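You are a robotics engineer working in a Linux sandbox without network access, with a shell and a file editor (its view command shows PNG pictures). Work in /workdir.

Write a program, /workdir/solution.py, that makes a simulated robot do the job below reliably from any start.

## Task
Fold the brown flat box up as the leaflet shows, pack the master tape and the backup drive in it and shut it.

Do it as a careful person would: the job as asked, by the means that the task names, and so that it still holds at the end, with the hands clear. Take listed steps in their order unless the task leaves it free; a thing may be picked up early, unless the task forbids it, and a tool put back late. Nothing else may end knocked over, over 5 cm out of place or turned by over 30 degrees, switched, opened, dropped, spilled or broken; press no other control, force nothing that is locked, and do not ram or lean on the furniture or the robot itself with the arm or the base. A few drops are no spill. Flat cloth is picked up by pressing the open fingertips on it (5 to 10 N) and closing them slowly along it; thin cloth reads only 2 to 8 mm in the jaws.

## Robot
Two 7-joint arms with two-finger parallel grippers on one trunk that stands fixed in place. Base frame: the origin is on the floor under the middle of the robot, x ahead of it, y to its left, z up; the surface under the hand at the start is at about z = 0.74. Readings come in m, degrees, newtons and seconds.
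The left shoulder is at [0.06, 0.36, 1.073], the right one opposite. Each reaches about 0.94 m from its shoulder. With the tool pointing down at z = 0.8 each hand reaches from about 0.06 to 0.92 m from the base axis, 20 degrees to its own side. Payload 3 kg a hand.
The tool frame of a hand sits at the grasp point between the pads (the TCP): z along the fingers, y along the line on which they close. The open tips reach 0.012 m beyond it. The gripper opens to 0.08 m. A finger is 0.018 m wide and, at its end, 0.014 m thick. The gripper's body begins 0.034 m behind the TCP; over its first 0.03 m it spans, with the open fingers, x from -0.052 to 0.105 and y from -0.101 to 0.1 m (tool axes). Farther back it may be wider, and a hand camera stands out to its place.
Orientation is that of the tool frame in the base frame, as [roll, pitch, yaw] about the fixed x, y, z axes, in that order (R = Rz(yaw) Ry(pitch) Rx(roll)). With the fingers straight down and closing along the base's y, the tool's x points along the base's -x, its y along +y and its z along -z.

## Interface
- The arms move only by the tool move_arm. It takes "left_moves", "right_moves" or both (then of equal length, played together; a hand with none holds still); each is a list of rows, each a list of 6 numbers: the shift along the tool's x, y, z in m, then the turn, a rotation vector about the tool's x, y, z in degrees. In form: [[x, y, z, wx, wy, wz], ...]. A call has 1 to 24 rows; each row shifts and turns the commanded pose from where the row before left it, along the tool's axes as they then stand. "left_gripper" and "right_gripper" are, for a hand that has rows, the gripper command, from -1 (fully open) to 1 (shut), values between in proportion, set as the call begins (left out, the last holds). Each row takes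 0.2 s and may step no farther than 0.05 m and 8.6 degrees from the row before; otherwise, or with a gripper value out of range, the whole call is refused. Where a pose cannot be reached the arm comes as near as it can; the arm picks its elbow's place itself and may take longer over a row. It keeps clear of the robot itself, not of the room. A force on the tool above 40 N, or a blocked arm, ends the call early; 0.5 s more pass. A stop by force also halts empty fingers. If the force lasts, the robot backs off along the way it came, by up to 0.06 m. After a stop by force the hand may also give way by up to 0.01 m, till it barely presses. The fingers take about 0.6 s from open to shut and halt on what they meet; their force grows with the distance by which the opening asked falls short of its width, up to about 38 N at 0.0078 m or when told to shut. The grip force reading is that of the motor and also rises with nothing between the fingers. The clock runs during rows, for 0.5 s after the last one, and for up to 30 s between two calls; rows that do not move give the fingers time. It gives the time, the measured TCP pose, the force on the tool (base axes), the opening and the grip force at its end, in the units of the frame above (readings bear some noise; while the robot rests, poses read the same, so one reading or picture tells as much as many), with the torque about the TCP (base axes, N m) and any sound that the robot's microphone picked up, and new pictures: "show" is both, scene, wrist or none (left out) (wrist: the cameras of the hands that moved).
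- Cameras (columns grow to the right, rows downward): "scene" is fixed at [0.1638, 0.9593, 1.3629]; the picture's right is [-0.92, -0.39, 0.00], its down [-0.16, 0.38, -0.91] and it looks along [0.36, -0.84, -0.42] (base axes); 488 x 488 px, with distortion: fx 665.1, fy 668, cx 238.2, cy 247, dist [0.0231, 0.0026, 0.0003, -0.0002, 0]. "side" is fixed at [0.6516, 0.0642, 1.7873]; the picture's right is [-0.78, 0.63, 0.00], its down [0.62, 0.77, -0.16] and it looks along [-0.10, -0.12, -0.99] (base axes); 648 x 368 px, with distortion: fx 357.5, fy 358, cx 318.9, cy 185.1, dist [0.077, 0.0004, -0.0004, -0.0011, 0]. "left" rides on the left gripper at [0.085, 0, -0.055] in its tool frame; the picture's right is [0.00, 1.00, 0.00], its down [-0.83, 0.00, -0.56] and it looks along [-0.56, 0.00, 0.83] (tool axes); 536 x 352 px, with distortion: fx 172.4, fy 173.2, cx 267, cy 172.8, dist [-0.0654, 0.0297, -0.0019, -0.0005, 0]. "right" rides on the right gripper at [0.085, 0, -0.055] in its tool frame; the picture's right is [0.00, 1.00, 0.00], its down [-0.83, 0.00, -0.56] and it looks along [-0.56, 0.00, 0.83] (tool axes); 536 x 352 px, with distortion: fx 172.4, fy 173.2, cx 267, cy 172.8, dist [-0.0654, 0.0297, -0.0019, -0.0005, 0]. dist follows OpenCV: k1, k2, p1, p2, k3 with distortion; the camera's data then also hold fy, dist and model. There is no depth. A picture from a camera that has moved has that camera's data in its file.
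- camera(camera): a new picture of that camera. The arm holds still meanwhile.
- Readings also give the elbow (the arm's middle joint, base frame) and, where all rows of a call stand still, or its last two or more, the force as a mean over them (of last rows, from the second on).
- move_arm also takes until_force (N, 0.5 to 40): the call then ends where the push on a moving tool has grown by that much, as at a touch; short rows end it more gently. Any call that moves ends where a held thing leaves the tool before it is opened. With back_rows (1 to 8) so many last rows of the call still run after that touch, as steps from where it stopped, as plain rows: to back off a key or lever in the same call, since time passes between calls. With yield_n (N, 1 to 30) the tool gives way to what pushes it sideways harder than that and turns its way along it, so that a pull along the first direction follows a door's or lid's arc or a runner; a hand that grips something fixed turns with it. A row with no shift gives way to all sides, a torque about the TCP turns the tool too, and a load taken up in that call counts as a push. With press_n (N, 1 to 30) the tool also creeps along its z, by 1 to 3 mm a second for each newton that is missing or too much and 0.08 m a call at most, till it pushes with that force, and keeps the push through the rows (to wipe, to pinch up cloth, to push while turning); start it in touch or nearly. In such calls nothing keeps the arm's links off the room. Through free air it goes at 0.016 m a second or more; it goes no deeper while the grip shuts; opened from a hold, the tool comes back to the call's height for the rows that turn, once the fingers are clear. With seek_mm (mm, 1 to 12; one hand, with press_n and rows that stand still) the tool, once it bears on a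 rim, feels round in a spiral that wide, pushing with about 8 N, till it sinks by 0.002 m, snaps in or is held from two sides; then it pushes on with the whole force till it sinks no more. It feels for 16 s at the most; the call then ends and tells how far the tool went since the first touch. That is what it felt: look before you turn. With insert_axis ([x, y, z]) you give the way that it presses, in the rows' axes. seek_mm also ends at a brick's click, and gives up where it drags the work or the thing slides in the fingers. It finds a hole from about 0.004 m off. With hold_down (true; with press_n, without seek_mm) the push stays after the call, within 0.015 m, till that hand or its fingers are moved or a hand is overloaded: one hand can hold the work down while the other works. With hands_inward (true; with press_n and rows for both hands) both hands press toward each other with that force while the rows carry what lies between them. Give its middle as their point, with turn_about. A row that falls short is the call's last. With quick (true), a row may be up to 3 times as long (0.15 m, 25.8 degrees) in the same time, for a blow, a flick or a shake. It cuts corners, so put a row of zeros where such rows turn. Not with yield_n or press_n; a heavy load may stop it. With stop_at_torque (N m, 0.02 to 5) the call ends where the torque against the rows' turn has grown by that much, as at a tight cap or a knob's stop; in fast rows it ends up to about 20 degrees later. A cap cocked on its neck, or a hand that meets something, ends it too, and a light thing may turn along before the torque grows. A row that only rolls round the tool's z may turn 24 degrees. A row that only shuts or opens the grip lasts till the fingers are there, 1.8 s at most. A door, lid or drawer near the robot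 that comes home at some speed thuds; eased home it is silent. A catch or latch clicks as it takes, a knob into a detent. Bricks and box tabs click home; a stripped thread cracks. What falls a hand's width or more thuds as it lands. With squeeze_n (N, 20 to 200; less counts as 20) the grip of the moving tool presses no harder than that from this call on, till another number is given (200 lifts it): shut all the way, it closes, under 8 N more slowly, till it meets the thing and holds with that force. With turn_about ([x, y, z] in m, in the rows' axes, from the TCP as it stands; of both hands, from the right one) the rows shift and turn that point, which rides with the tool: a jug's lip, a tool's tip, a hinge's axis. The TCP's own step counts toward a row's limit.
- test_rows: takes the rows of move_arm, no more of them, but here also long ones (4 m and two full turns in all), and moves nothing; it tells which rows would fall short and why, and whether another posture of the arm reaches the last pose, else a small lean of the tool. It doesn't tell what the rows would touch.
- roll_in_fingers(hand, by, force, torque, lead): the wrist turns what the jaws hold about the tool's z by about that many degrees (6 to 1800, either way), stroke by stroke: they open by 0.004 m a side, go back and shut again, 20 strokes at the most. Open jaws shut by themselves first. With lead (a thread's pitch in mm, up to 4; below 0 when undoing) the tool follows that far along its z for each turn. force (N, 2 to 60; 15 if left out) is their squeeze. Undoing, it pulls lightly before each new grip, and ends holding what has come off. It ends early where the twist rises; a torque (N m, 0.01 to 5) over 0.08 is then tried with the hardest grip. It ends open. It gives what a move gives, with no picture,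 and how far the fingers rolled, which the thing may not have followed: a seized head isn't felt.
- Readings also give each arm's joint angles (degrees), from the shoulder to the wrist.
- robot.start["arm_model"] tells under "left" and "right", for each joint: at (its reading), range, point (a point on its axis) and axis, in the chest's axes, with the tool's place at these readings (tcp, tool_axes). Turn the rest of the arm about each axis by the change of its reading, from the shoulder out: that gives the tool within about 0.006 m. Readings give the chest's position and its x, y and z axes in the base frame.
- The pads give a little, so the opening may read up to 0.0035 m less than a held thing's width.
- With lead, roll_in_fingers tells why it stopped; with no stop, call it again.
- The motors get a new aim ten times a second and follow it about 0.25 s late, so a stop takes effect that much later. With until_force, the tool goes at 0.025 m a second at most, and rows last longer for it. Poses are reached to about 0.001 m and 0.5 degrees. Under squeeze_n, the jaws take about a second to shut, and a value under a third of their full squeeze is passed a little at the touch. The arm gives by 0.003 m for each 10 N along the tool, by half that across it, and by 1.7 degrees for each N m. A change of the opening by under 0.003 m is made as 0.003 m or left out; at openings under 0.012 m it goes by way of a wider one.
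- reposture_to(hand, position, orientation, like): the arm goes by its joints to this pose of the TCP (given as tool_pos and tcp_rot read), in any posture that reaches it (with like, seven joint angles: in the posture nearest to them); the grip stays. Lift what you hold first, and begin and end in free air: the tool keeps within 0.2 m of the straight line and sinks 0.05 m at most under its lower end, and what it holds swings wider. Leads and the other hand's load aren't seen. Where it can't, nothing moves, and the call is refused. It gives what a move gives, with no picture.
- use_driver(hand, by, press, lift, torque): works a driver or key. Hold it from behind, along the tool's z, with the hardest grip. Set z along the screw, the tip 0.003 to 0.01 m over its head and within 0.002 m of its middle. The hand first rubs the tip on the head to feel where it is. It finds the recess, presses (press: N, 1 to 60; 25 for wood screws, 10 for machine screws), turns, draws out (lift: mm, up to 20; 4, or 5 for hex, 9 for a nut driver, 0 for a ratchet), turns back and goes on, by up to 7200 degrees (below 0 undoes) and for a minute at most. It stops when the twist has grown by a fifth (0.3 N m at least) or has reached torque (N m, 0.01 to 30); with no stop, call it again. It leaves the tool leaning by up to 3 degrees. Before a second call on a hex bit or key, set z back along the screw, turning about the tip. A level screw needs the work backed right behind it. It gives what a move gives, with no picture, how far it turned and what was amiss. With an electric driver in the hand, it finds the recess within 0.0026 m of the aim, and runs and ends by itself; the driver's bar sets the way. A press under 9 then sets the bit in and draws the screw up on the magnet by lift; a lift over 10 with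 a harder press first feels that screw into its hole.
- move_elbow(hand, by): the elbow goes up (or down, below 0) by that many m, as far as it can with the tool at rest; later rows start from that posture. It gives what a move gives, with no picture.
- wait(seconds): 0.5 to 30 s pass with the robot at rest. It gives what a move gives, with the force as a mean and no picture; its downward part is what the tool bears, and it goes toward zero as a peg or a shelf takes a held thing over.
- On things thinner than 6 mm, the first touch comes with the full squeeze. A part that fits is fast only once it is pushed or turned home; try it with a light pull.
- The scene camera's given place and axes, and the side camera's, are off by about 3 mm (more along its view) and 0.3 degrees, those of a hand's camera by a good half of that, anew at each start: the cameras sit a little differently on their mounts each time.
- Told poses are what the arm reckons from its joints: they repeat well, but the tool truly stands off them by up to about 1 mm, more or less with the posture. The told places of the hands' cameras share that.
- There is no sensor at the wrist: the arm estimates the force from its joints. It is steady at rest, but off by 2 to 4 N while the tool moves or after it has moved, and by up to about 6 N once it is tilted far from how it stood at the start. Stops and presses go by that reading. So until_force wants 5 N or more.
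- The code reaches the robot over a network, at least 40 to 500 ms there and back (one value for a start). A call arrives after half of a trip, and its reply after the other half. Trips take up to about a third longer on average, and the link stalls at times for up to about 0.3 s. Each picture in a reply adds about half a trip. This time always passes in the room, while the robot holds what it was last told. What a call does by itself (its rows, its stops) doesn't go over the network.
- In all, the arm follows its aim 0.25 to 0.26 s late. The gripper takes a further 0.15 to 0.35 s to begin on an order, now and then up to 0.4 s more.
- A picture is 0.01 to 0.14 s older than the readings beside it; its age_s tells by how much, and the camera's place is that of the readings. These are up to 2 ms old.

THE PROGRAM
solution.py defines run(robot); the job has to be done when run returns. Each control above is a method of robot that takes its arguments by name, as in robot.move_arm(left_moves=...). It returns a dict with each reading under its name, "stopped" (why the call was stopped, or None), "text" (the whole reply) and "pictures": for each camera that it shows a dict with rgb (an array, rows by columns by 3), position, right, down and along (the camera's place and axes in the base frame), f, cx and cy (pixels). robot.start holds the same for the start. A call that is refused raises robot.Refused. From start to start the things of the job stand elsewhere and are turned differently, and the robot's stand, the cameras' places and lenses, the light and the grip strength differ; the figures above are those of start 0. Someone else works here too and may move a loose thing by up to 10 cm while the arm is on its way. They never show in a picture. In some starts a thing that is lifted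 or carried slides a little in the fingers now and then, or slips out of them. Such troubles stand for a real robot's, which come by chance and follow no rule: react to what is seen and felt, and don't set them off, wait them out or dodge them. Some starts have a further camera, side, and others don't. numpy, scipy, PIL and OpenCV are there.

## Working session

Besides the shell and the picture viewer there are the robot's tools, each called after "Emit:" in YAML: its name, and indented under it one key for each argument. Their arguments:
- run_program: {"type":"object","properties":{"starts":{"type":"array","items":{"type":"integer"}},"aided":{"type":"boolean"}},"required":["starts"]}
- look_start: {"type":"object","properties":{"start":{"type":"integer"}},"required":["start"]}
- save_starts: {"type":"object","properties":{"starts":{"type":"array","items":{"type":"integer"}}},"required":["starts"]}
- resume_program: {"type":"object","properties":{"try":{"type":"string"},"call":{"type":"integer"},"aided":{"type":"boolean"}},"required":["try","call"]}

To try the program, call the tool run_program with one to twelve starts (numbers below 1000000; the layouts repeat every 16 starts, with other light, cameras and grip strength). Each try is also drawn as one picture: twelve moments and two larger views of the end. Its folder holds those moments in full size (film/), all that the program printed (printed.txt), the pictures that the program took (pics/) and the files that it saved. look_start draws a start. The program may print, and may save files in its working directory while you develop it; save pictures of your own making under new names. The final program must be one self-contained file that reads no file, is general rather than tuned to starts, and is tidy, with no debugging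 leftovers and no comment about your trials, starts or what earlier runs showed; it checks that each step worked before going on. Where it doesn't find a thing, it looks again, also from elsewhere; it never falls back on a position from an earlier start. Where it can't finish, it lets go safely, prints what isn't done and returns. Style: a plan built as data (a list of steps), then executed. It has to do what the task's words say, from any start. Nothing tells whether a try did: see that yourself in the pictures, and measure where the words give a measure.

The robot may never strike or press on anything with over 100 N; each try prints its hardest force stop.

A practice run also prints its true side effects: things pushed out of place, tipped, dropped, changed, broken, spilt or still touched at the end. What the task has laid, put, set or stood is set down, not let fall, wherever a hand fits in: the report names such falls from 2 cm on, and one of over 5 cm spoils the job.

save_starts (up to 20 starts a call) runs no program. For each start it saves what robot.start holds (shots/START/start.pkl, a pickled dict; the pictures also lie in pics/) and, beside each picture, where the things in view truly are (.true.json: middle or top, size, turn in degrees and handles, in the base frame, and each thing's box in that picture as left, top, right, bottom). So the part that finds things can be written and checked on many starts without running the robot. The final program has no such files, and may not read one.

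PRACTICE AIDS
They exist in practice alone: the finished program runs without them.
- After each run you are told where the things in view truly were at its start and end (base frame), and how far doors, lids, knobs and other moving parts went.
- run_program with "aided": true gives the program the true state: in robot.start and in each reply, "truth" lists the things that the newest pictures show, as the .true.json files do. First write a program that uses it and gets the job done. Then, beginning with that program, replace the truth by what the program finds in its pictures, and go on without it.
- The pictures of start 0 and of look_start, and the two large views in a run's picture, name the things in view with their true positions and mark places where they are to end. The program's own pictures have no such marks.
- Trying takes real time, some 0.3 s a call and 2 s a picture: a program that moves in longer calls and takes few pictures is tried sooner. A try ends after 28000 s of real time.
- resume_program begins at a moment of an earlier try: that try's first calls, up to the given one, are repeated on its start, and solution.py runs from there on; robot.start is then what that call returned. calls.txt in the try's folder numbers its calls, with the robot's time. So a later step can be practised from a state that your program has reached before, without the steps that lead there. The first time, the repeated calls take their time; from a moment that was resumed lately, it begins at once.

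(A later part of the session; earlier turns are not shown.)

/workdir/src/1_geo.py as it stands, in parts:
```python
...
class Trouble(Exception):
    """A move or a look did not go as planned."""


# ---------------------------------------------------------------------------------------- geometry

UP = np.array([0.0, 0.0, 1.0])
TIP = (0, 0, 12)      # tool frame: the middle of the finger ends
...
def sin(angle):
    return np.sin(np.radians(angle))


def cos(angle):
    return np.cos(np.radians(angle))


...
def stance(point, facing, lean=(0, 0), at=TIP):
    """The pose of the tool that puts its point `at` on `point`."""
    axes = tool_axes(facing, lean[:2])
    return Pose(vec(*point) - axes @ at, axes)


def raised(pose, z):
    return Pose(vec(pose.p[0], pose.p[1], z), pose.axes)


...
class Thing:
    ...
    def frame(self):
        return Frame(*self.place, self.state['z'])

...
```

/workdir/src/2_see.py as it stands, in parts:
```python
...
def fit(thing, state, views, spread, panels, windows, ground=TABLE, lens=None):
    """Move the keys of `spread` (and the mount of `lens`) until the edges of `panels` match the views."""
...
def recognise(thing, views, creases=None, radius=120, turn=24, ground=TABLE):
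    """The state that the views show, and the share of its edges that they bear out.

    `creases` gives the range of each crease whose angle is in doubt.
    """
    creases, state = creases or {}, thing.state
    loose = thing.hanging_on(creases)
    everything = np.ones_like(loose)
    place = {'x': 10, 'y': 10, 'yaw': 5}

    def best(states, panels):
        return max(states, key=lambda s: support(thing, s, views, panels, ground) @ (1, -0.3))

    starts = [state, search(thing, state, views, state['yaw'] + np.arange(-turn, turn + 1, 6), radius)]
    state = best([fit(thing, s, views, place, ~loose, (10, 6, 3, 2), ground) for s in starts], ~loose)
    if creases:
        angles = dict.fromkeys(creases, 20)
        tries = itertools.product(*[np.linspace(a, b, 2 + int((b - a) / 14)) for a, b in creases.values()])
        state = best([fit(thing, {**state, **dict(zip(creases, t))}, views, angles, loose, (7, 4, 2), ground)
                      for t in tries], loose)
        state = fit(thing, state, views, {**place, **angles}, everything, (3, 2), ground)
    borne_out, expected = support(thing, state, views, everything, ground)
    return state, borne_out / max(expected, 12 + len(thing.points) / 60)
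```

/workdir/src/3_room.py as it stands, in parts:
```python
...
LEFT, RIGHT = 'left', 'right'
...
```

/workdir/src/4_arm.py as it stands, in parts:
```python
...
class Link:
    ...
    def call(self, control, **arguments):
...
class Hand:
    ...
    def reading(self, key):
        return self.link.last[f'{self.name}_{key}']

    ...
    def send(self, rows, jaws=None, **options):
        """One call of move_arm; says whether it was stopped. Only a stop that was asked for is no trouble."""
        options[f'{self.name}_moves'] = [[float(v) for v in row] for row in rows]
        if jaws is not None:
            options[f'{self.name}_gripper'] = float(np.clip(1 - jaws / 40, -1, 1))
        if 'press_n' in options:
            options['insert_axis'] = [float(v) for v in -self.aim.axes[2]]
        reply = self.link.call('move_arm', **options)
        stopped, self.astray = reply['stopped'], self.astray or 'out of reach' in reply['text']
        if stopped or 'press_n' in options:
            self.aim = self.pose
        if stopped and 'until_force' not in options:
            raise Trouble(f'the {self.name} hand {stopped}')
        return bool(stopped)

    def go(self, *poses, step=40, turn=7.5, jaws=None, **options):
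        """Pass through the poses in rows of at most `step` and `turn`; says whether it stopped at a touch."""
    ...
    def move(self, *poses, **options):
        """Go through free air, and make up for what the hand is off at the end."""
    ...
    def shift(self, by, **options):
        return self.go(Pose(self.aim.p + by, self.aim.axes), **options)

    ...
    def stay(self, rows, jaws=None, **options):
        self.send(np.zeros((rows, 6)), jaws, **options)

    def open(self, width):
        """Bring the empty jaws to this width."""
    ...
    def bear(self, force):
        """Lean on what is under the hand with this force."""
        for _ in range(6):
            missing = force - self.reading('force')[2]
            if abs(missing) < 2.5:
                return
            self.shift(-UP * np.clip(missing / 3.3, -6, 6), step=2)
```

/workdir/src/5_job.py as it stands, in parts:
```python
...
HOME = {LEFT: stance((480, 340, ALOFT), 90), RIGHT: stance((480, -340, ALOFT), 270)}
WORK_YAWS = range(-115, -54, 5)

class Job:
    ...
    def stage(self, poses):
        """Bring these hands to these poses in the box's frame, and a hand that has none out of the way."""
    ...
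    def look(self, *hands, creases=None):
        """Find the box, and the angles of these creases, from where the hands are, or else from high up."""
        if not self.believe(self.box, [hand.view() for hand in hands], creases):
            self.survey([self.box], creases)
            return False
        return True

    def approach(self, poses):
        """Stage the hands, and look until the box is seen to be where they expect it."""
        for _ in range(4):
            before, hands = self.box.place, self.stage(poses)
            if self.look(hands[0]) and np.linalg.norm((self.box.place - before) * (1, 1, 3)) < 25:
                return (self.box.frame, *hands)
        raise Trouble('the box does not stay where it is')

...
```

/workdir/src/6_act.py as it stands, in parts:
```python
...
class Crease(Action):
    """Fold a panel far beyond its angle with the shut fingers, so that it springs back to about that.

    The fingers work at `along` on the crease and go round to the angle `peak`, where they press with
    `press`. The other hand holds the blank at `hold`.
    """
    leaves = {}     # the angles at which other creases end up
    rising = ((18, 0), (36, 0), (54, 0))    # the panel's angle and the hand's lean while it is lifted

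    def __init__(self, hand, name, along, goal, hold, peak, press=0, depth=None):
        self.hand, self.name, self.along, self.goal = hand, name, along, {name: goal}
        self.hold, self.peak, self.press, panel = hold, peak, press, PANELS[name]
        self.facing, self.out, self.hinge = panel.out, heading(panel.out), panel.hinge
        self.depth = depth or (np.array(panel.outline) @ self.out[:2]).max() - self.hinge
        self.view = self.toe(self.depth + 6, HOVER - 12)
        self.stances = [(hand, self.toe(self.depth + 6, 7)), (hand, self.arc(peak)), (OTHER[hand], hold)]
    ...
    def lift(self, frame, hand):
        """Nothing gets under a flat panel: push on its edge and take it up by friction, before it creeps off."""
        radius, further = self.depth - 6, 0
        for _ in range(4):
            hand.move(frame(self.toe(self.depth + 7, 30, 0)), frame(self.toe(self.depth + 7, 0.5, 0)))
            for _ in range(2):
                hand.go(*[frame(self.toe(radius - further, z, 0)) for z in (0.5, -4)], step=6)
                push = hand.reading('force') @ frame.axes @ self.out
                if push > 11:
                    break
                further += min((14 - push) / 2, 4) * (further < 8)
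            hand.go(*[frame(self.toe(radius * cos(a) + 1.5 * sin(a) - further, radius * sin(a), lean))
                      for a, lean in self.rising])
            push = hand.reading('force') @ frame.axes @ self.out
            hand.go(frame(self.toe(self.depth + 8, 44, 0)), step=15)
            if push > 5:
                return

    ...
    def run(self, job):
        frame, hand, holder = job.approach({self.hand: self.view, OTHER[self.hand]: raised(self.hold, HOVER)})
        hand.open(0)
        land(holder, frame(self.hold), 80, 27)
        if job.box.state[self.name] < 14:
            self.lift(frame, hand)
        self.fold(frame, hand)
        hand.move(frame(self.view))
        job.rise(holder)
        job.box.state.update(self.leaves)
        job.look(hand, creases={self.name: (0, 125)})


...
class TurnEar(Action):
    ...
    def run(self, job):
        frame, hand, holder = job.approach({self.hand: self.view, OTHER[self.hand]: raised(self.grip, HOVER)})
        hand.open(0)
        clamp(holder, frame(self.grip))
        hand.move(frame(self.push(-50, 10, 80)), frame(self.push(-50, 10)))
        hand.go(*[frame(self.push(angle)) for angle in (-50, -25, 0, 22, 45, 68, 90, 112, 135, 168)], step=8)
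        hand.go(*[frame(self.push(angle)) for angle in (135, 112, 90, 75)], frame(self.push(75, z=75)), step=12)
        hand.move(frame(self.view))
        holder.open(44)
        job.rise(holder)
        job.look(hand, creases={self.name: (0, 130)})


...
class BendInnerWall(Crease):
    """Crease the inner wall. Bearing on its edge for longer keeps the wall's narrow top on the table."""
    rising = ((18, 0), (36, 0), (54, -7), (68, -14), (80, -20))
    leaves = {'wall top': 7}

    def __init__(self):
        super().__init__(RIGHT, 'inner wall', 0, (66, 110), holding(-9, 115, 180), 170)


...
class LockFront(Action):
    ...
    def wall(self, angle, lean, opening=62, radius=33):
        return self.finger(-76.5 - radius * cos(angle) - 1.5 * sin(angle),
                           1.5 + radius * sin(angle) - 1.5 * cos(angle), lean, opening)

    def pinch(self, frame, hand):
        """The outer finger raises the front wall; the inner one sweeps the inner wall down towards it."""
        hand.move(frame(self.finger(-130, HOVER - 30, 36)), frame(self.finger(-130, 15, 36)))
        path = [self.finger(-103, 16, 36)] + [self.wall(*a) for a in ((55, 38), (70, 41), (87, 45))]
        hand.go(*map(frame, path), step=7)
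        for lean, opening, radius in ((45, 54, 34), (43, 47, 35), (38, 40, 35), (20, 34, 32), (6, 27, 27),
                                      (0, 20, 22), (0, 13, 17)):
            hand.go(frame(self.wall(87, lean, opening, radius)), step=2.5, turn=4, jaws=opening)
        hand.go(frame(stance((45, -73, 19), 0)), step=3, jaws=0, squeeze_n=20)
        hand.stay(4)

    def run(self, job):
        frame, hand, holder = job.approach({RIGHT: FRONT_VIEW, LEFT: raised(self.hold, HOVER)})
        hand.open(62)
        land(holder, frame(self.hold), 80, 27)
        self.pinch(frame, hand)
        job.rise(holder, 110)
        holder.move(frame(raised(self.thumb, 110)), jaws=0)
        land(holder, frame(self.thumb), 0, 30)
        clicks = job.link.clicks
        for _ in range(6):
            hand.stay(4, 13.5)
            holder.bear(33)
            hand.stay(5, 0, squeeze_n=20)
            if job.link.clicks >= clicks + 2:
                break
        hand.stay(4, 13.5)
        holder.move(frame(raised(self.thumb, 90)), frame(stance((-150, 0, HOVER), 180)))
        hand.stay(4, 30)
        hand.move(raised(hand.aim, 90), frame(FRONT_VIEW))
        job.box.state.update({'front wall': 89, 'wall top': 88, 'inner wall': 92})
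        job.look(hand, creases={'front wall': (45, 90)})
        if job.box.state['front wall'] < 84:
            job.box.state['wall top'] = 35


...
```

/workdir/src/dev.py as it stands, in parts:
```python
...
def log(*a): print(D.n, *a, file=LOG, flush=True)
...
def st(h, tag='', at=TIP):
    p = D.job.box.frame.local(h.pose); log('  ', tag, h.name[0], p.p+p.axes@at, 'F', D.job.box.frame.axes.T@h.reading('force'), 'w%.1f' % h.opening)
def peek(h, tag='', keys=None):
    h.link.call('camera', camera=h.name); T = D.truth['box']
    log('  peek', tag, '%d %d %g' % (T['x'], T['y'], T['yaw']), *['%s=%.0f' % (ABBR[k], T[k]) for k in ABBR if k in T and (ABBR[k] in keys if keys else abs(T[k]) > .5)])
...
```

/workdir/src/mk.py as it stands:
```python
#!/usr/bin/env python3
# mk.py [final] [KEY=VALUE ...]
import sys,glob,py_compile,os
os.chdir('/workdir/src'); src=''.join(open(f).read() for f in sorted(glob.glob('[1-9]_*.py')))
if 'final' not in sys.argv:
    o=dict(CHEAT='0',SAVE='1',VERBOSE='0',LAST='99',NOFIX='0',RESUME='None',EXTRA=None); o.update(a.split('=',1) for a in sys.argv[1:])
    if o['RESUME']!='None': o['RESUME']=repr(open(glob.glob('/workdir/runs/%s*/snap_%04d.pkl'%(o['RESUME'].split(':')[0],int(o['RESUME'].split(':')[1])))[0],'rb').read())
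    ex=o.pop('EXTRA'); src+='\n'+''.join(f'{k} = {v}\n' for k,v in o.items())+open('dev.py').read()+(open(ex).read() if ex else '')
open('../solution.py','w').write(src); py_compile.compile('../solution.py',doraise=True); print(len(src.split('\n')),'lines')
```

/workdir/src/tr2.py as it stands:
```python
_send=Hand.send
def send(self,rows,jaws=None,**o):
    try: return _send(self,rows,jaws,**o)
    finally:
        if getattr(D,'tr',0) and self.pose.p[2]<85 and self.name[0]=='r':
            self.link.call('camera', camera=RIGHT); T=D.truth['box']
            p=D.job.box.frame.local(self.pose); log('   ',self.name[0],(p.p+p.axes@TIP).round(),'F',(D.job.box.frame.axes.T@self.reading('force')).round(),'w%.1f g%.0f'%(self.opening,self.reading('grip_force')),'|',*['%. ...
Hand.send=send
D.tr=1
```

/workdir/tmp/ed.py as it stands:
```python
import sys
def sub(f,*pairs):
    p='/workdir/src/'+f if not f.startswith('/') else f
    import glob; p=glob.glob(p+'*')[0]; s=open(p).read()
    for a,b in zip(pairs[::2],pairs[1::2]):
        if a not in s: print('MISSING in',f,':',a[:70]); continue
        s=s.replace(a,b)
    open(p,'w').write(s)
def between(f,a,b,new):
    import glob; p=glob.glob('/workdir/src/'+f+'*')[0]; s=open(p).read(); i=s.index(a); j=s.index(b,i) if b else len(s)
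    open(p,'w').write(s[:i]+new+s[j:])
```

Emit:
resume_program:
  try: "083_start7"
  call: 218
  aided: true

```text
start 7: the program ran to its end; ended at 509 s after 87 calls; force stops 0; side effects: masters box is still touched; masters box front is still touched; masters box inner is still touched; masters box lid is still touched; picture: runs/087_start7/film.png
truly, at the start (base frame, m): brown flat box middle [0.533, -0.047, 0.741], turned -93.0 degrees; master tape middle [0.555, 0.146, 0.748], turned -15.0 degrees; brown flat box inside top [0.535, -0.047, 0.743], turned -93.0 degrees; backup drive middle [0.78, 0.147, 0.749], turned -132.0 degrees; brown flat box right back ear middle [0.624, -0.16, 0.741], turned to 0.0 degrees (shut 90.0, open 0.0); brown flat box right lid wing middle [0.721, -0.156, 0.741], turned to 0.0 degrees (shut 90.0, open 0.0); brown flat box right side middle [0.527, -0.155, 0.741], turned to 0.0 degrees (shut 90.0, open 0.0); brown flat box back wall middle [0.631, -0.052, 0.741], turned to -0.0 degrees (shut 90.0, open 0.0); brown flat box lid middle [0.724, -0.058, 0.741], turned to 0.0 degrees (shut 90.0, open 0.0); purple strip knob middle [0.508, 0.328, 0.749], turned -110.0 degrees; brown strip knob middle [0.568, 0.276, 0.749], turned -80.0 degrees; brown flat box right front ear middle [0.426, -0.149, 0.741], turned to -0.0 degrees (shut 90.0, open 0.0); orange fader cap middle [0.568, 0.328, 0.748], turned -105.0 degrees; brown strip knob middle [0.508, 0.38, 0.749], turned -125.0 degrees; brown flat box lid flap middle [0.812, -0.063, 0.741], turned to 0.0 degrees (shut 90.0, open 0.0); red key cap middle [0.568, 0.38, 0.747], turned -78.0 degrees
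truly, at the end (base frame, m): brown flat box middle [0.579, -0.036, 0.741], turned -91.0 degrees; master tape middle [0.49, 0.231, 0.748], turned 90.0 degrees; brown flat box inside top [0.58, -0.036, 0.743], turned -91.0 degrees; backup drive middle [0.779, 0.238, 0.749], turned -90.0 degrees; brown flat box right front ear middle [0.504, -0.094, 0.763], turned to 89.6 degrees (shut 90.0, open 0.0); brown flat box left back ear middle [0.656, 0.025, 0.763], turned to 81.4 degrees (shut 90.0, open 0.0); brown flat box back wall middle [0.677, -0.038, 0.741], turned to -0.0 degrees (shut 90.0, open 0.0); brown flat box inner wall middle [0.514, -0.035, 0.773], turned to 132.4 degrees (shut 90.0, open 0.0); brown flat box wall top middle [0.503, -0.035, 0.788], turned to 18.1 degrees (shut 90.0, open 0.0); brown flat box front wall middle [0.502, -0.035, 0.763], turned to 89.5 degrees (shut 90.0, open 0.0); brown flat box right side middle [0.577, -0.122, 0.763], turned to 89.9 degrees (shut 90.0, open 0.0); brown flat box left side middle [0.58, 0.051, 0.763], turned to 89.9 degrees (shut 90.0, open 0.0); brown flat box left front ear middle [0.506, 0.025, 0.763], turned to 89.6 degrees (shut 90.0, open 0.0); brown flat box right back ear middle [0.654, -0.099, 0.763], turned to 82.4 degrees (shut 90.0, open 0.0); brown flat box lid middle [0.77, -0.039, 0.741], turned to 0.0 degrees (shut 90.0, open 0.0); brown flat box left lid wing middle [0.774, 0.059, 0.742], turned to 0.2 degrees (shut 90.0, open 0.0)
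truly, parts that move: brown flat box right back ear turns from 90 (shut) to 0 (open) degrees: 0 at the start, 0 to 82.5 on the way, 82.4 at the end; brown flat box right lid wing turns from 90 (shut) to 0 (open) degrees: 0 at the start, 0 to 0.1 on the way, 0.1 at the end; brown flat box right side turns from 90 (shut) to 0 (open) degrees: 0 at the start, 0 to 89.9 on the way, 89.9 at the end; brown flat box back wall turns from 90 (shut) to 0 (open) degrees: -0 at the start, -0 to 0.2 on the way, -0 at the end; brown flat box lid turns from 90 (shut) to 0 (open) degrees: 0 at the start, -0.1 to 0 on the way, 0 at the end; brown flat box right front ear turns from 90 (shut) to 0 (open) degrees: -0 at the start, -0 to 89.6 on the way, 89.6 at the end; brown flat box lid flap turns from 90 (shut) to 0 (open) degrees: 0 at the start, 0 to 0 on the way, 0 at the end; brown flat box left back ear turns from 90 (shut) to 0 (open) degrees: 81.5 at the start, 81.4 to 81.5 on the way, 81.4 at the end
  the right hand stopped in row 3 (right hand): the held thing left the tool; th
```

```bash
cd /workdir; ./L
```

```text
== runs/087_start7
218 ## crease the inner wall [410s]
222 see box 1 [574 -32 -90] q0.77 err [-0.4 2.4 -0.3] 
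231 r [1 -184 1] F [-2 -1 -1] w0.0 g26 | 0 -0 -0 81 81 |575 -35 -90
233 r [0 -173 -0] F [2 -12 11] w0.0 g25 | -0 -0 -0 81 81 |577 -35 -90
235 r [-1 -147 43] F [3 -13 15] w0.0 g26 | -0 20 44 81 81 |580 -34 -90
237 r [0 -185 43] F [0 0 0] w0.0 g26 | 1 8 18 81 81 |580 -34 -90
239 r [0 -184 3] F [1 -2 3] w0.0 g25 | 1 8 18 81 81 |580 -34 -90
241 r [1 -89 12] F [-0 -2 2] w0.0 g26 | 1 22 149 82 82 |580 -34 -90
243 r [1 -155 53] F [-1 -2 0] w0.0 g26 | -0 11 76 81 82 |580 -34 -90
248 see box 1 [579 -31 -90] q0.80 err [0.5 3 -0.4] IW 75/76 
248 -> crease the inner wall OK
248 ## raise the front wall [450s]
253 see box 1 [579 -31 -90] q0.80 err [0.5 3.3 -0.3] 
261 r [1 -143 1] F [-0 -0 2] w0.0 g26 | -0 11 76 81 81 |579 -34 -90
263 r [-0 -134 -0] F [0 -13 11] w0.0 g26 | -0 8 85 81 81 |581 -34 -91
265 r [-0 -115 37] F [-2 -7 2] w0.0 g26 | 48 13 76 81 84 |583 -34 -91
267 r [1 -144 45] F [1 -2 1] w0.0 g26 | 20 11 76 81 82 |583 -34 -91
269 r [0 -143 4] F [-2 -2 2] w0.0 g26 | 20 11 76 81 82 |583 -34 -91
271 r [1 -89 41] F [-1 -6 1] w0.0 g26 | 82 11 76 88 88 |583 -34 -91
273 r [0 -136 63] F [-2 -3 -1] w0.0 g25 | 39 11 76 81 82 |583 -34 -91
276 see box 1 [568 -31 -91] q0.69 err [-12.2 3 -0.3] FW 48/39 
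276 -> raise the front wall OK
276 ## lock the inner wall in its slots [478s]
280 see box 1 [573 -33 -90] q0.77 err [-7.4 1 0.6] FW 48/39 
289 r [44 -106 34] F [-3 -3 2] w62.3 g0 | 28 11 79 81 81 |582 -35 -91
291 r [45 -104 33] F [-0 -1 1] w62.3 g0 | 29 11 76 81 81 |582 -35 -91
293 r [46 -58 56] F [0 -6 2] w62.6 g1 | 73 11 76 86 86 |582 -35 -90
295 r [46 -61 53] F [1 -5 0] w53.9 g2 | 72 11 76 85 86 |582 -35 -90
297 r [46 -63 51] F [-1 -3 1] w47.3 g1 | 72 11 76 85 86 |582 -35 -90
299 r [46 -63 49] F [0 -3 0] w40.6 g1 | 74 11 78 86 86 |582 -36 -90
301 r [45 -63 40] F [-1 -1 4] w33.9 g0 | 75 14 100 87 87 |582 -36 -90
303 r [46 -62 34] F [-3 2 10] w28.0 g3 | 83 15 118 89 89 |582 -36 -90
304 STOP in row 3 (right hand): the held thing left the tool; the commanded pose is now the measured one
305 r [46 -64 26] F [-2 -2 0] w19.2 g2 | 90 18 132 90 90 |579 -36 -91
305 ## the right hand stopped in row 3 (right hand): the held thing left the tool; the commande [509s]
305 halt
305 real 145s
```

```bash
cd /workdir; cat tmp/replay.py; python3 tmp/replay.py runs/087_start7/look_0276_box.pkl runs/087_start7/look_0280_box.pkl
```

```text
import sys; sys.path.insert(0,'/workdir/tmp')
from reroom import *
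np.set_printoptions(precision=1, suppress=True, linewidth=200)
def load(f):
    L=pickle.load(open(f,'rb')); t=new_box() if L['name']=='box' else new_goods(L['name']); t.state=dict(L['state']); return L,t,views_of(L)
def show(t,s,v,ground=TABLE):
    im=np.ascontiguousarray(np.asarray(v.picture['rgb'])[...,::-1]); k=1.5; im=cv2.resize(im,None,fx=k,fy=k,interpolation=cv2.INTER_CUBIC)
    e=find_edges(t,s,v,np.ones(len(t.names),bool),2,ground); q=e.strength*np.exp(-(e.offset/1.8)**2)
    for p,w in zip(v.pixels(t.rim(s,e.which)[0]),q): cv2.circle(im,tuple(((p+.5)*k-.5).round().astype(int)),1,(0,int(255*w),int(255*(1-w))),-1)
    return im
def err(L,s):
    T=L['truth']
    if 'x' not in T: return ''
    dy=wrap(s['yaw']-T['yaw']) if L['name']=='box' else wrap(2*(s['yaw']-T['yaw']))/2
    return str(vec(s['x']-T['x'],s['y']-T['y'],dy))+' '.join(' %s %.0f/%.0f'%(k,s[k],T.get(k,-99)) for k in L['creases'] or {})
if __name__=='__main__':
    ims=[]
    for f in sys.argv[1:]:
        L,t,vs=load(f); s,q=recognise(t,vs,L['creases'],L['radius'],L['turn'],L['ground']); print(f[5:],'q%.2f'%q,err(L,s),'was q%.2f'%L['q'])
        ims+=[show(t,s,v,L['ground']) for v in vs]
    ims+=[ims[0]*0]*(len(ims)%2)
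    cv2.imwrite('/workdir/tmp/a.png',np.vstack([np.hstack(ims[i:i+2]) for i in range(0,min(len(ims),6),2)]))
087_start7/look_0276_box.pkl q0.69 [-12.2   3.   -0.3] front wall 48/39 was q0.69
087_start7/look_0280_box.pkl q0.77 [-7.4  1.   0.6] was q0.77
```

View /workdir/tmp/a.png

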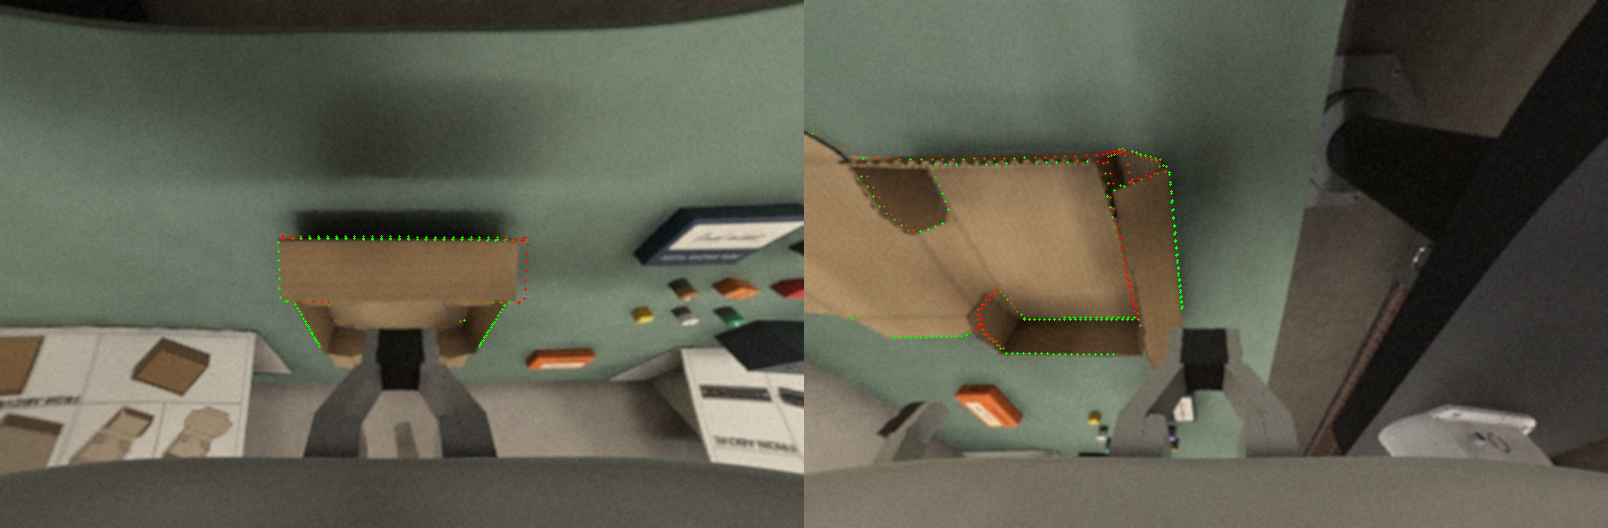

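```bash
cd /workdir/src; cat > /tmp/e.py <<'EOF'
import sys; sys.path.insert(0,'/workdir/tmp')
from ed import *
sub('1_','''did not go as planned."""
''','''did not go as planned."""


class Slipped(Trouble):
    """What the jaws held has left them."""
''')
sub('4_',"""            raise Trouble(f'the {self.name} hand {stopped}')
        return bool""","""            raise (Slipped if 'left the tool' in stopped else Trouble)(f'the {self.name} hand {stopped}')
        return bool""")
sub('2_',"""        state = fit(thing, state, views, {**place, **angles}, everything, (3, 2), ground)""",
"""        bent = {name: 5 for name in thing.names[1:] if abs(state[name]) > 5}
        state = fit(thing, state, views, {**place, **bent, **angles}, everything, (4, 3, 2), ground)""")
sub('5_',"WORK_YAWS =","OVERVIEW = {LEFT: stance((-10, 35, 170), 180), RIGHT: stance((10, 35, 170), 0)}  # in the box's frame\nWORK_YAWS =",
'''    def approach(self, poses):''','''    def inspect(self, hand, creases):
        """Look down on the whole box, to see how these creases have come out."""
        hand.open(0)
        self.look(*self.stage({hand.name: OVERVIEW[hand.name]}), creases=creases)

    def approach(self, poses):''')
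sub('6_',"        job.look(hand, creases={self.name: (0, 125)})","        job.inspect(hand, {self.name: (0, 125)})",
"        job.look(hand, creases={self.name: (0, 130)})","        job.inspect(hand, {self.name: (0, 130)})",
"        job.look(hand, creases={'front wall': (45, 90)})","        job.inspect(hand, {'front wall': (45, 90)})",
"            hand.go(frame(self.wall(87, lean, opening, radius)), step=2.5, turn=4, jaws=opening)\n        hand.go(frame(stance((45, -73, 19), 0)), step=3, jaws=0, squeeze_n=20)",
"            with suppress(Slipped):\n                hand.go(frame(self.wall(87, lean, opening, radius)), step=2.5, turn=4, jaws=opening)\n        with suppress(Slipped):\n            hand.go(frame(stance((45, -73, 19), 0)), step=3, jaws=0, squeeze_n=20)",
"    rising = ((18, 0), (36, 0), (54, 0))  ","    firmness = 11   # the least push on the edge of a panel that is to be lifted\n    rising = ((18, 0), (36, 0), (54, 0))  ",
"                if push > 11:\n                    break\n                further += min((14 - push) / 2, 4) * (further < 8)","                if push > self.firmness:\n                    break\n                further += min((self.firmness + 3 - push) / 2, 4) * (further < 8)",
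"    leaves = {'wall top': 7}","    firmness, leaves = 14, {'wall top': 9}")
EOF
python3 /tmp/e.py; ./mk.py RESUME=075:218 LAST=15 NOFIX=1 EXTRA=tr2.py
```

```text
1614 lines
```

Emit:
resume_program:
  try: "083_start7"
  call: 218
  aided: true

```text
start 7: the program ran to its end; ended at 600 s after 148 calls; force stops 0; side effects: none; picture: runs/088_start7/film.png
truly, at the start (base frame, m): brown flat box middle [0.533, -0.047, 0.741], turned -93.0 degrees; master tape middle [0.555, 0.146, 0.748], turned -15.0 degrees; brown flat box inside top [0.535, -0.047, 0.743], turned -93.0 degrees; backup drive middle [0.78, 0.147, 0.749], turned -132.0 degrees; brown flat box right back ear middle [0.624, -0.16, 0.741], turned to 0.0 degrees (shut 90.0, open 0.0); brown flat box right lid wing middle [0.721, -0.156, 0.741], turned to 0.0 degrees (shut 90.0, open 0.0); brown flat box right side middle [0.527, -0.155, 0.741], turned to 0.0 degrees (shut 90.0, open 0.0); brown flat box back wall middle [0.631, -0.052, 0.741], turned to -0.0 degrees (shut 90.0, open 0.0); brown flat box lid middle [0.724, -0.058, 0.741], turned to 0.0 degrees (shut 90.0, open 0.0); purple strip knob middle [0.508, 0.328, 0.749], turned -110.0 degrees; brown strip knob middle [0.568, 0.276, 0.749], turned -80.0 degrees; brown flat box right front ear middle [0.426, -0.149, 0.741], turned to -0.0 degrees (shut 90.0, open 0.0); orange fader cap middle [0.568, 0.328, 0.748], turned -105.0 degrees; brown strip knob middle [0.508, 0.38, 0.749], turned -125.0 degrees; brown flat box lid flap middle [0.812, -0.063, 0.741], turned to 0.0 degrees (shut 90.0, open 0.0); red key cap middle [0.568, 0.38, 0.747], turned -78.0 degrees
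truly, at the end (base frame, m): brown flat box middle [0.578, -0.037, 0.742], turned -91.0 degrees; master tape middle [0.49, 0.231, 0.748], turned 90.0 degrees; brown flat box inside top [0.579, -0.037, 0.743], turned -91.0 degrees; backup drive middle [0.779, 0.238, 0.749], turned -90.0 degrees; brown flat box right back ear middle [0.653, -0.1, 0.763], turned to 82.4 degrees (shut 90.0, open 0.0); brown flat box wall top middle [0.504, -0.036, 0.785], turned to 86.1 degrees (shut 90.0, open 0.0); brown flat box left back ear middle [0.655, 0.025, 0.763], turned to 81.4 degrees (shut 90.0, open 0.0); brown flat box right side middle [0.577, -0.123, 0.763], turned to 89.8 degrees (shut 90.0, open 0.0); brown flat box left side middle [0.579, 0.05, 0.763], turned to 89.7 degrees (shut 90.0, open 0.0); brown flat box inner wall middle [0.508, -0.036, 0.764], turned to 93.0 degrees (shut 90.0, open 0.0); brown flat box back wall middle [0.676, -0.038, 0.742], turned to -0.1 degrees (shut 90.0, open 0.0); brown flat box front wall middle [0.501, -0.036, 0.763], turned to 89.3 degrees (shut 90.0, open 0.0); brown flat box right front ear middle [0.504, -0.095, 0.763], turned to 89.5 degrees (shut 90.0, open 0.0); brown flat box left front ear middle [0.505, 0.023, 0.763], turned to 89.5 degrees (shut 90.0, open 0.0); brown flat box lid middle [0.769, -0.039, 0.741], turned to 0.1 degrees (shut 90.0, open 0.0); brown flat box right lid wing middle [0.771, -0.138, 0.742], turned to 0.2 degrees (shut 90.0, open 0.0)
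truly, parts that move: brown flat box right back ear turns from 90 (shut) to 0 (open) degrees: 0 at the start, 0 to 82.5 on the way, 82.4 at the end; brown flat box right lid wing turns from 90 (shut) to 0 (open) degrees: 0 at the start, 0 to 0.2 on the way, 0.2 at the end; brown flat box right side turns from 90 (shut) to 0 (open) degrees: 0 at the start, 0 to 89.9 on the way, 89.8 at the end; brown flat box back wall turns from 90 (shut) to 0 (open) degrees: -0 at the start, -0.1 to 0.4 on the way, -0.1 at the end; brown flat box lid turns from 90 (shut) to 0 (open) degrees: 0 at the start, 0 to 0.1 on the way, 0.1 at the end; brown flat box right front ear turns from 90 (shut) to 0 (open) degrees: -0 at the start, -0 to 90.2 on the way, 89.5 at the end; brown flat box lid flap turns from 90 (shut) to 0 (open) degrees: 0 at the start, 0 to 0 on the way, 0 at the end; brown flat box left back ear turns from 90 (shut) to 0 (open) degrees: 81.5 at the start, 81.4 to 81.5 on the way, 81.4 at the end
the box is done
```

```bash
cd /workdir; ./L
```

```text
== runs/088_start7
218 ## crease the inner wall [410s]
222 see box 1 [574 -32 -90] q0.77 err [-0.3 2.4 -0.3] 
231 r [0 -184 1] F [-0 -1 -0] w0.0 g25 | 0 -0 -0 81 81 |575 -34 -90
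233 r [-0 -174 -0] F [2 -9 10] w0.0 g25 | -0 0 -0 81 81 |577 -34 -90
235 r [-0 -171 -0] F [3 -15 10] w0.0 g26 | 0 -0 -0 81 81 |579 -34 -90
237 r [-1 -144 43] F [-3 -13 17] w0.0 g26 | -0 13 56 81 81 |580 -34 -90
239 r [0 -187 43] F [-1 -1 0] w0.0 g26 | 0 6 24 81 81 |580 -34 -90
241 r [0 -185 1] F [-2 -2 2] w0.0 g26 | 0 6 24 81 81 |580 -34 -90
243 r [1 -184 3] F [-1 -2 1] w0.0 g26 | 0 6 24 81 81 |580 -34 -90
245 r [1 -89 11] F [-0 -4 4] w0.0 g26 | 1 16 154 81 82 |580 -34 -90
247 r [0 -153 53] F [-1 -2 1] w0.0 g26 | -0 7 80 81 82 |580 -34 -90
254 see box 1 [577 -32 -90] q0.90 err [-1.4 1.1 -0.3] IW 82/80 
254 -> crease the inner wall OK
254 ## raise the front wall [460s]
261 see box 1 [577 -32 -90] q0.84 err [-0.6 1.2 -0.3] 
269 r [1 -144 0] F [-1 -3 0] w0.0 g26 | -0 7 80 81 81 |579 -34 -90
271 r [-0 -134 -0] F [4 -11 11] w0.0 g26 | -0 6 88 81 81 |580 -34 -91
273 r [-0 -133 -0] F [4 -14 12] w0.0 g26 | -0 6 88 81 81 |581 -34 -91
275 r [-0 -114 37] F [-1 -8 0] w0.0 g26 | 48 9 80 81 84 |583 -34 -91
277 r [1 -145 44] F [-1 -1 1] w0.0 g26 | 20 7 80 81 82 |583 -34 -91
279 r [1 -143 3] F [-1 -1 1] w0.0 g25 | 20 7 80 81 82 |582 -34 -91
281 r [0 -89 42] F [-0 -3 -1] w0.0 g25 | 80 7 80 87 88 |582 -34 -91
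283 r [1 -137 63] F [1 -2 0] w0.0 g26 | 38 7 80 81 82 |582 -34 -91
290 see box 1 [579 -33 -90] q0.86 err [-0.6 1 0.8] FW 57/38 
290 -> raise the front wall OK
290 ## lock the inner wall in its slots [512s]
296 see box 1 [577 -34 -90] q0.69 err [-2.8 -0.1 1.2] FW 57/38 
305 r [45 -105 33] F [-3 -5 0] w62.3 g0 | 33 7 80 81 81 |582 -35 -90
307 r [45 -59 57] F [1 -7 1] w62.6 g2 | 78 7 80 87 87 |582 -35 -90
309 r [45 -61 55] F [-2 -5 0] w54.2 g1 | 78 7 80 87 87 |583 -35 -90
311 r [46 -63 52] F [-0 -4 1] w47.6 g1 | 77 7 80 87 87 |583 -35 -90
313 r [45 -64 49] F [1 -4 1] w39.9 g1 | 79 7 80 87 88 |583 -35 -90
315 r [45 -64 40] F [-1 -3 6] w33.9 g0 | 79 9 101 87 88 |583 -36 -90
317 r [45 -65 31] F [2 -1 5] w27.3 g1 | 88 12 124 89 89 |583 -36 -90
319 r [45 -67 27] F [1 4 8] w21.3 g2 | 91 18 135 90 90 |583 -36 -90
321 r [45 -67 24] F [-3 11 10] w14.3 g10 | 91 31 131 90 90 |582 -36 -91
323 r [45 -68 23] F [-2 9 6] w12.9 g18 | 91 37 130 90 90 |582 -36 -91
325 r [45 -69 21] F [-3 8 5] w10.5 g19 | 91 48 126 90 90 |582 -36 -91
334 r [46 -73 20] F [-0 -2 1] w13.6 g0 | 91 69 107 90 90 |579 -36 -90
337 r [46 -73 20] F [-1 -4 0] w9.5 g18 | 91 69 110 90 90 |578 -37 -91
339 r [45 -73 20] F [-2 -4 1] w13.6 g0 | 91 69 109 90 90 |578 -37 -91
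341 r [45 -73 21] F [1 -1 3] w9.5 g20 | 91 69 110 90 90 |578 -37 -91
343 r [45 -73 20] F [-1 -2 1] w13.6 g0 | 91 69 109 90 90 |578 -37 -91
345 r [46 -73 21] F [-1 0 3] w9.5 g19 | 91 69 110 90 90 |578 -37 -91
347 r [46 -73 20] F [-1 -2 0] w13.6 g0 | 91 69 110 90 90 |579 -37 -91
349 r [46 -73 21] F [0 -5 3] w9.5 g18 | 91 69 110 90 90 |578 -37 -91
350 SND heard: click, click
351 r [46 -73 20] F [-1 -2 0] w13.6 g0 | 91 86 95 90 90 |578 -37 -91
354 r [46 -73 20] F [-1 -4 2] w9.5 g19 | 91 87 94 90 90 |579 -37 -91
356 r [45 -73 20] F [-0 -3 2] w13.6 g0 | 91 88 93 90 90 |579 -37 -91
359 r [45 -73 20] F [-0 -4 0] w30.4 g0 | 89 86 93 90 90 |578 -37 -91
366 see box 1 [577 -35 -91] q0.90 err [-0.6 1.8 0.4] FW 90/89 
366 -> lock the inner wall in its slots OK
366 ## the box is done [600s]
366 real 259s
```

```bash
cd /workdir/src; ls ../runs/088*/snap*; cat > x.py <<'EOF'
def exp(job,plan):
    D.tr=0; L,R=job.hands[LEFT],job.hands[RIGHT]; L.aim=L.pose; R.aim=R.pose; K=('FW','WT','IW')
    st(L,'0'); peek(R,'',K)
    R.stay(3,30); st(L,'opened'); peek(R,'',K)
    for i in range(5):
        if L.reading('force')[2]>36 or job.link.clicks: break
        L.shift(-UP*0.7); st(L,'push'); peek(R,'',K)
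    L.shift(UP*20,step=3); peek(R,'released',K)
    raise Halt
execute=exp
EOF
./mk.py RESUME=088:290 LAST=15 NOFIX=1 EXTRA=x.py
```

```text
../runs/088_start7/snap_0218.pkl
../runs/088_start7/snap_0254.pkl
../runs/088_start7/snap_0290.pkl
../runs/088_start7/snap_0366.pkl
1615 lines
```

Emit:
resume_program:
  try: "088_start7"
  call: 334
  aided: true

```text
start 7: the program ran to its end; ended at 573 s after 15 calls; force stops 0; side effects: masters box inner is still touched; picture: runs/089_start7/film.png
truly, at the start (base frame, m): brown flat box middle [0.533, -0.047, 0.741], turned -93.0 degrees; master tape middle [0.555, 0.146, 0.748], turned -15.0 degrees; brown flat box inside top [0.535, -0.047, 0.743], turned -93.0 degrees; backup drive middle [0.78, 0.147, 0.749], turned -132.0 degrees; brown flat box right back ear middle [0.624, -0.16, 0.741], turned to 0.0 degrees (shut 90.0, open 0.0); brown flat box right lid wing middle [0.721, -0.156, 0.741], turned to 0.0 degrees (shut 90.0, open 0.0); brown flat box right side middle [0.527, -0.155, 0.741], turned to 0.0 degrees (shut 90.0, open 0.0); brown flat box back wall middle [0.631, -0.052, 0.741], turned to -0.0 degrees (shut 90.0, open 0.0); brown flat box lid middle [0.724, -0.058, 0.741], turned to 0.0 degrees (shut 90.0, open 0.0); purple strip knob middle [0.508, 0.328, 0.749], turned -110.0 degrees; brown strip knob middle [0.568, 0.276, 0.749], turned -80.0 degrees; brown flat box right front ear middle [0.426, -0.149, 0.741], turned to -0.0 degrees (shut 90.0, open 0.0); orange fader cap middle [0.568, 0.328, 0.748], turned -105.0 degrees; brown strip knob middle [0.508, 0.38, 0.749], turned -125.0 degrees; brown flat box lid flap middle [0.812, -0.063, 0.741], turned to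 0.0 degrees (shut 90.0, open 0.0); red key cap middle [0.568, 0.38, 0.747], turned -78.0 degrees
truly, at the end (base frame, m): brown flat box middle [0.573, -0.036, 0.741], turned -91.0 degrees; master tape middle [0.49, 0.231, 0.748], turned 90.0 degrees; brown flat box inside top [0.574, -0.036, 0.743], turned -91.0 degrees; backup drive middle [0.779, 0.238, 0.749], turned -90.0 degrees; brown flat box right front ear middle [0.498, -0.095, 0.763], turned to 89.3 degrees (shut 90.0, open 0.0); brown flat box inner wall middle [0.511, -0.036, 0.772], turned to 98.2 degrees (shut 90.0, open 0.0); brown flat box left front ear middle [0.5, 0.024, 0.763], turned to 89.3 degrees (shut 90.0, open 0.0); brown flat box front wall middle [0.495, -0.035, 0.763], turned to 86.0 degrees (shut 90.0, open 0.0); brown flat box wall top middle [0.496, -0.035, 0.787], turned to 49.9 degrees (shut 90.0, open 0.0); brown flat box right side middle [0.572, -0.123, 0.763], turned to 89.7 degrees (shut 90.0, open 0.0); brown flat box left side middle [0.574, 0.05, 0.763], turned to 89.3 degrees (shut 90.0, open 0.0); brown flat box right back ear middle [0.648, -0.1, 0.763], turned to 82.4 degrees (shut 90.0, open 0.0); brown flat box left back ear middle [0.65, 0.025, 0.763], turned to 81.4 degrees (shut 90.0, open 0.0); brown flat box back wall middle [0.671, -0.038, 0.741], turned to -0.0 degrees (shut 90.0, open 0.0); brown flat box lid middle [0.764, -0.039, 0.742], turned to 0.0 degrees (shut 90.0, open 0.0); brown flat box right lid wing middle [0.766, -0.137, 0.742], turned to 0.2 degrees (shut 90.0, open 0.0)
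truly, parts that move: brown flat box right back ear turns from 90 (shut) to 0 (open) degrees: 0 at the start, 0 to 82.5 on the way, 82.4 at the end; brown flat box right lid wing turns from 90 (shut) to 0 (open) degrees: 0 at the start, 0 to 0.2 on the way, 0.2 at the end; brown flat box right side turns from 90 (shut) to 0 (open) degrees: 0 at the start, 0 to 89.9 on the way, 89.7 at the end; brown flat box back wall turns from 90 (shut) to 0 (open) degrees: -0 at the start, -0.1 to 0.4 on the way, -0 at the end; brown flat box lid turns from 90 (shut) to 0 (open) degrees: 0 at the start, 0 to 0 on the way, 0 at the end; brown flat box right front ear turns from 90 (shut) to 0 (open) degrees: -0 at the start, -0 to 90.1 on the way, 89.3 at the end; brown flat box lid flap turns from 90 (shut) to 0 (open) degrees: 0 at the start, 0 to 0 on the way, 0 at the end; brown flat box left back ear turns from 90 (shut) to 0 (open) degrees: 81.5 at the start, 81.4 to 81.5 on the way, 81.4 at the end
```

```bash
cd /workdir; ./L
```

```text
== runs/089_start7
290 0 l [-48.1 -74.3 49.2] F [-4.7 -1.6 24.6] w0.0
291 peek 579 -36 -90 FW=91 WT=69 IW=107
292 opened l [-48 -74.2 49.2] F [-4.4 -1.3 24.4] w0.0
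293 peek 579 -36 -90 FW=91 WT=69 IW=107
294 push l [-48 -74.2 49.1] F [-5.3 -1.7 27.1] w0.0
295 peek 579 -36 -90 FW=91 WT=69 IW=107
296 push l [-47.9 -74.2 49.1] F [-5.1 -1.6 27 ] w0.0
297 peek 579 -36 -90 FW=91 WT=69 IW=107
298 push l [-47.8 -74.1 49.1] F [-5.7 -2.1 29.5] w0.0
299 peek 579 -36 -90 FW=91 WT=69 IW=107
300 push l [-47.8 -74.1 49 ] F [-6.4 -2.6 31.9] w0.0
301 peek 579 -36 -90 FW=91 WT=69 IW=106
302 push l [-47.7 -74.1 49 ] F [-6.1 -2.5 31.8] w0.0
303 peek 579 -36 -90 FW=91 WT=69 IW=106
305 peek released 573 -36 -91 FW=86 WT=50 IW=98
305 halt
305 real 181s
```

```bash
cd /workdir/src; cat > x.py <<'EOF'
def exp(job,plan):
    D.tr=0; L,R=job.hands[LEFT],job.hands[RIGHT]; L.aim=L.pose; R.aim=R.pose
    def pk(tag):
        R.link.call('camera',camera=RIGHT); T=D.truth['box']; a,b,c=np.cumsum([T[k] for k in ('front wall','wall top','inner wall')])
        log(tag,'%.1f %.1f %.1f'%(a,b-a,c-b),'tab y %.1f z %.1f'%(-76.5-42.5*cos(a)-7*cos(b)-44.5*cos(c),1.5+42.5*sin(a)+7*sin(b)+44.5*sin(c)),'L %.0f'%L.reading('force')[2],'R',R.reading('force'),'w%.1f g%.0f'%(R.opening,R.reading('grip_force')))
    pk('0'); R.shift(-UP*8,step=3); pk('down')
    for i in range(2):
        R.stay(5,0,squeeze_n=200); pk('pinch')
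        R.stay(4,13.5); pk('loose')
        if job.link.clicks: break
        L.bear(30)
    raise Halt
execute=exp
EOF
./mk.py RESUME=088:290 LAST=15 NOFIX=1 EXTRA=x.py
```

```text
1618 lines
```

Emit:
resume_program:
  try: "088_start7"
  call: 334
  aided: true

```text
start 7: the program ran to its end; ended at 575 s after 12 calls; force stops 0; side effects: masters box roll is still touched; picture: runs/090_start7/film.png
truly, at the start (base frame, m): brown flat box middle [0.533, -0.047, 0.741], turned -93.0 degrees; master tape middle [0.555, 0.146, 0.748], turned -15.0 degrees; brown flat box inside top [0.535, -0.047, 0.743], turned -93.0 degrees; backup drive middle [0.78, 0.147, 0.749], turned -132.0 degrees; brown flat box right back ear middle [0.624, -0.16, 0.741], turned to 0.0 degrees (shut 90.0, open 0.0); brown flat box right lid wing middle [0.721, -0.156, 0.741], turned to 0.0 degrees (shut 90.0, open 0.0); brown flat box right side middle [0.527, -0.155, 0.741], turned to 0.0 degrees (shut 90.0, open 0.0); brown flat box back wall middle [0.631, -0.052, 0.741], turned to -0.0 degrees (shut 90.0, open 0.0); brown flat box lid middle [0.724, -0.058, 0.741], turned to 0.0 degrees (shut 90.0, open 0.0); purple strip knob middle [0.508, 0.328, 0.749], turned -110.0 degrees; brown strip knob middle [0.568, 0.276, 0.749], turned -80.0 degrees; brown flat box right front ear middle [0.426, -0.149, 0.741], turned to -0.0 degrees (shut 90.0, open 0.0); orange fader cap middle [0.568, 0.328, 0.748], turned -105.0 degrees; brown strip knob middle [0.508, 0.38, 0.749], turned -125.0 degrees; brown flat box lid flap middle [0.812, -0.063, 0.741], turned to 0.0 degrees (shut 90.0, open 0.0); red key cap middle [0.568, 0.38, 0.747], turned -78.0 degrees
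truly, at the end (base frame, m): brown flat box middle [0.579, -0.037, 0.741], turned -90.0 degrees; master tape middle [0.49, 0.231, 0.748], turned 90.0 degrees; brown flat box inside top [0.581, -0.037, 0.743], turned -90.0 degrees; backup drive middle [0.779, 0.238, 0.749], turned -90.0 degrees; brown flat box right front ear middle [0.505, -0.096, 0.763], turned to 90.0 degrees (shut 90.0, open 0.0); brown flat box front wall middle [0.502, -0.036, 0.763], turned to 90.6 degrees (shut 90.0, open 0.0); brown flat box inner wall middle [0.509, -0.036, 0.764], turned to 95.9 degrees (shut 90.0, open 0.0); brown flat box wall top middle [0.506, -0.036, 0.785], turned to 84.6 degrees (shut 90.0, open 0.0); brown flat box left side middle [0.579, 0.05, 0.763], turned to 89.6 degrees (shut 90.0, open 0.0); brown flat box right side middle [0.578, -0.123, 0.763], turned to 89.7 degrees (shut 90.0, open 0.0); brown flat box left back ear middle [0.656, 0.025, 0.763], turned to 81.4 degrees (shut 90.0, open 0.0); brown flat box right back ear middle [0.655, -0.099, 0.763], turned to 82.4 degrees (shut 90.0, open 0.0); brown flat box back wall middle [0.677, -0.037, 0.742], turned to -0.0 degrees (shut 90.0, open 0.0); brown flat box lid middle [0.77, -0.038, 0.742], turned to -0.0 degrees (shut 90.0, open 0.0); brown strip knob middle [0.568, 0.276, 0.749], turned -80.0 degrees; brown flat box left lid wing middle [0.774, 0.061, 0.742], turned to 0.3 degrees (shut 90.0, open 0.0)
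truly, parts that move: brown flat box right back ear turns from 90 (shut) to 0 (open) degrees: 0 at the start, 0 to 82.5 on the way, 82.4 at the end; brown flat box right lid wing turns from 90 (shut) to 0 (open) degrees: 0 at the start, 0 to 0.2 on the way, 0.2 at the end; brown flat box right side turns from 90 (shut) to 0 (open) degrees: 0 at the start, 0 to 89.9 on the way, 89.7 at the end; brown flat box back wall turns from 90 (shut) to 0 (open) degrees: -0 at the start, -0 to -0 on the way, -0 at the end; brown flat box lid turns from 90 (shut) to 0 (open) degrees: 0 at the start, 0 to 0 on the way, -0 at the end; brown flat box right front ear turns from 90 (shut) to 0 (open) degrees: -0 at the start, -0 to 90 on the way, 90 at the end; brown flat box lid flap turns from 90 (shut) to 0 (open) degrees: 0 at the start, 0 to 0 on the way, 0 at the end; brown flat box inner wall turns from 90 (shut) to 0 (open) degrees: 107.2 at the start, 95.9 to 110.7 on the way, 95.9 at the end
```

```bash
cd /workdir; ./L
```

```text
== runs/090_start7
291 0 90.6 68.9 107.1 tab y -66.9 z 2.0 L 25 R [-1.8, 0.4, 1.4] w13.6 g0
293 down 90.6 68.8 107.1 tab y -66.8 z 2.0 L 24 R [-0.5, 0.7, 3.1] w14.0 g1
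295 pinch 90.4 69.4 110.7 tab y -70.0 z 1.9 L 25 R [0.3, 0.9, 2.2] w9.1 g33
297 loose 90.6 68.8 109.2 tab y -68.4 z 2.0 L 24 R [-0.7, 1.0, 0.8] w14.0 g0
300 pinch 90.4 69.7 110.4 tab y -70.0 z 1.9 L 29 R [0.4, -0.1, 1.0] w9.1 g33
301 SND heard: click, click
302 loose 90.6 84.6 95.9 tab y -69.9 z 0.1 L 26 R [0.4, -0.8, 1.1] w14.0 g0
302 halt
302 real 20s
```

```bash
cd /workdir/src; cat > /tmp/e.py <<'EOF'
import sys; sys.path.insert(0,'/workdir/tmp')
from ed import *
between('6_','        clicks = job.link.clicks\n','        holder.move(frame(raised(self.thumb, 90))','''        clicks = job.link.clicks
        hand.stay(4, 14)
        hand.go(frame(stance((45, -73, 12), 0)), step=3)
        for force in (32, 34, 35, 35, 35):  # the squeeze brings the tabs over their slots; they sink as it eases
            holder.bear(force)
            hand.stay(5, 0, squeeze_n=200)
            hand.stay(4, 14)
            if job.link.clicks >= clicks + 2:
                break
''')
sub('4_',"            if abs(missing) < 2.5:","            if abs(missing) < 2:")
EOF
python3 /tmp/e.py; ./mk.py RESUME=088:290 NOFIX=1
```

```text
1606 lines
```

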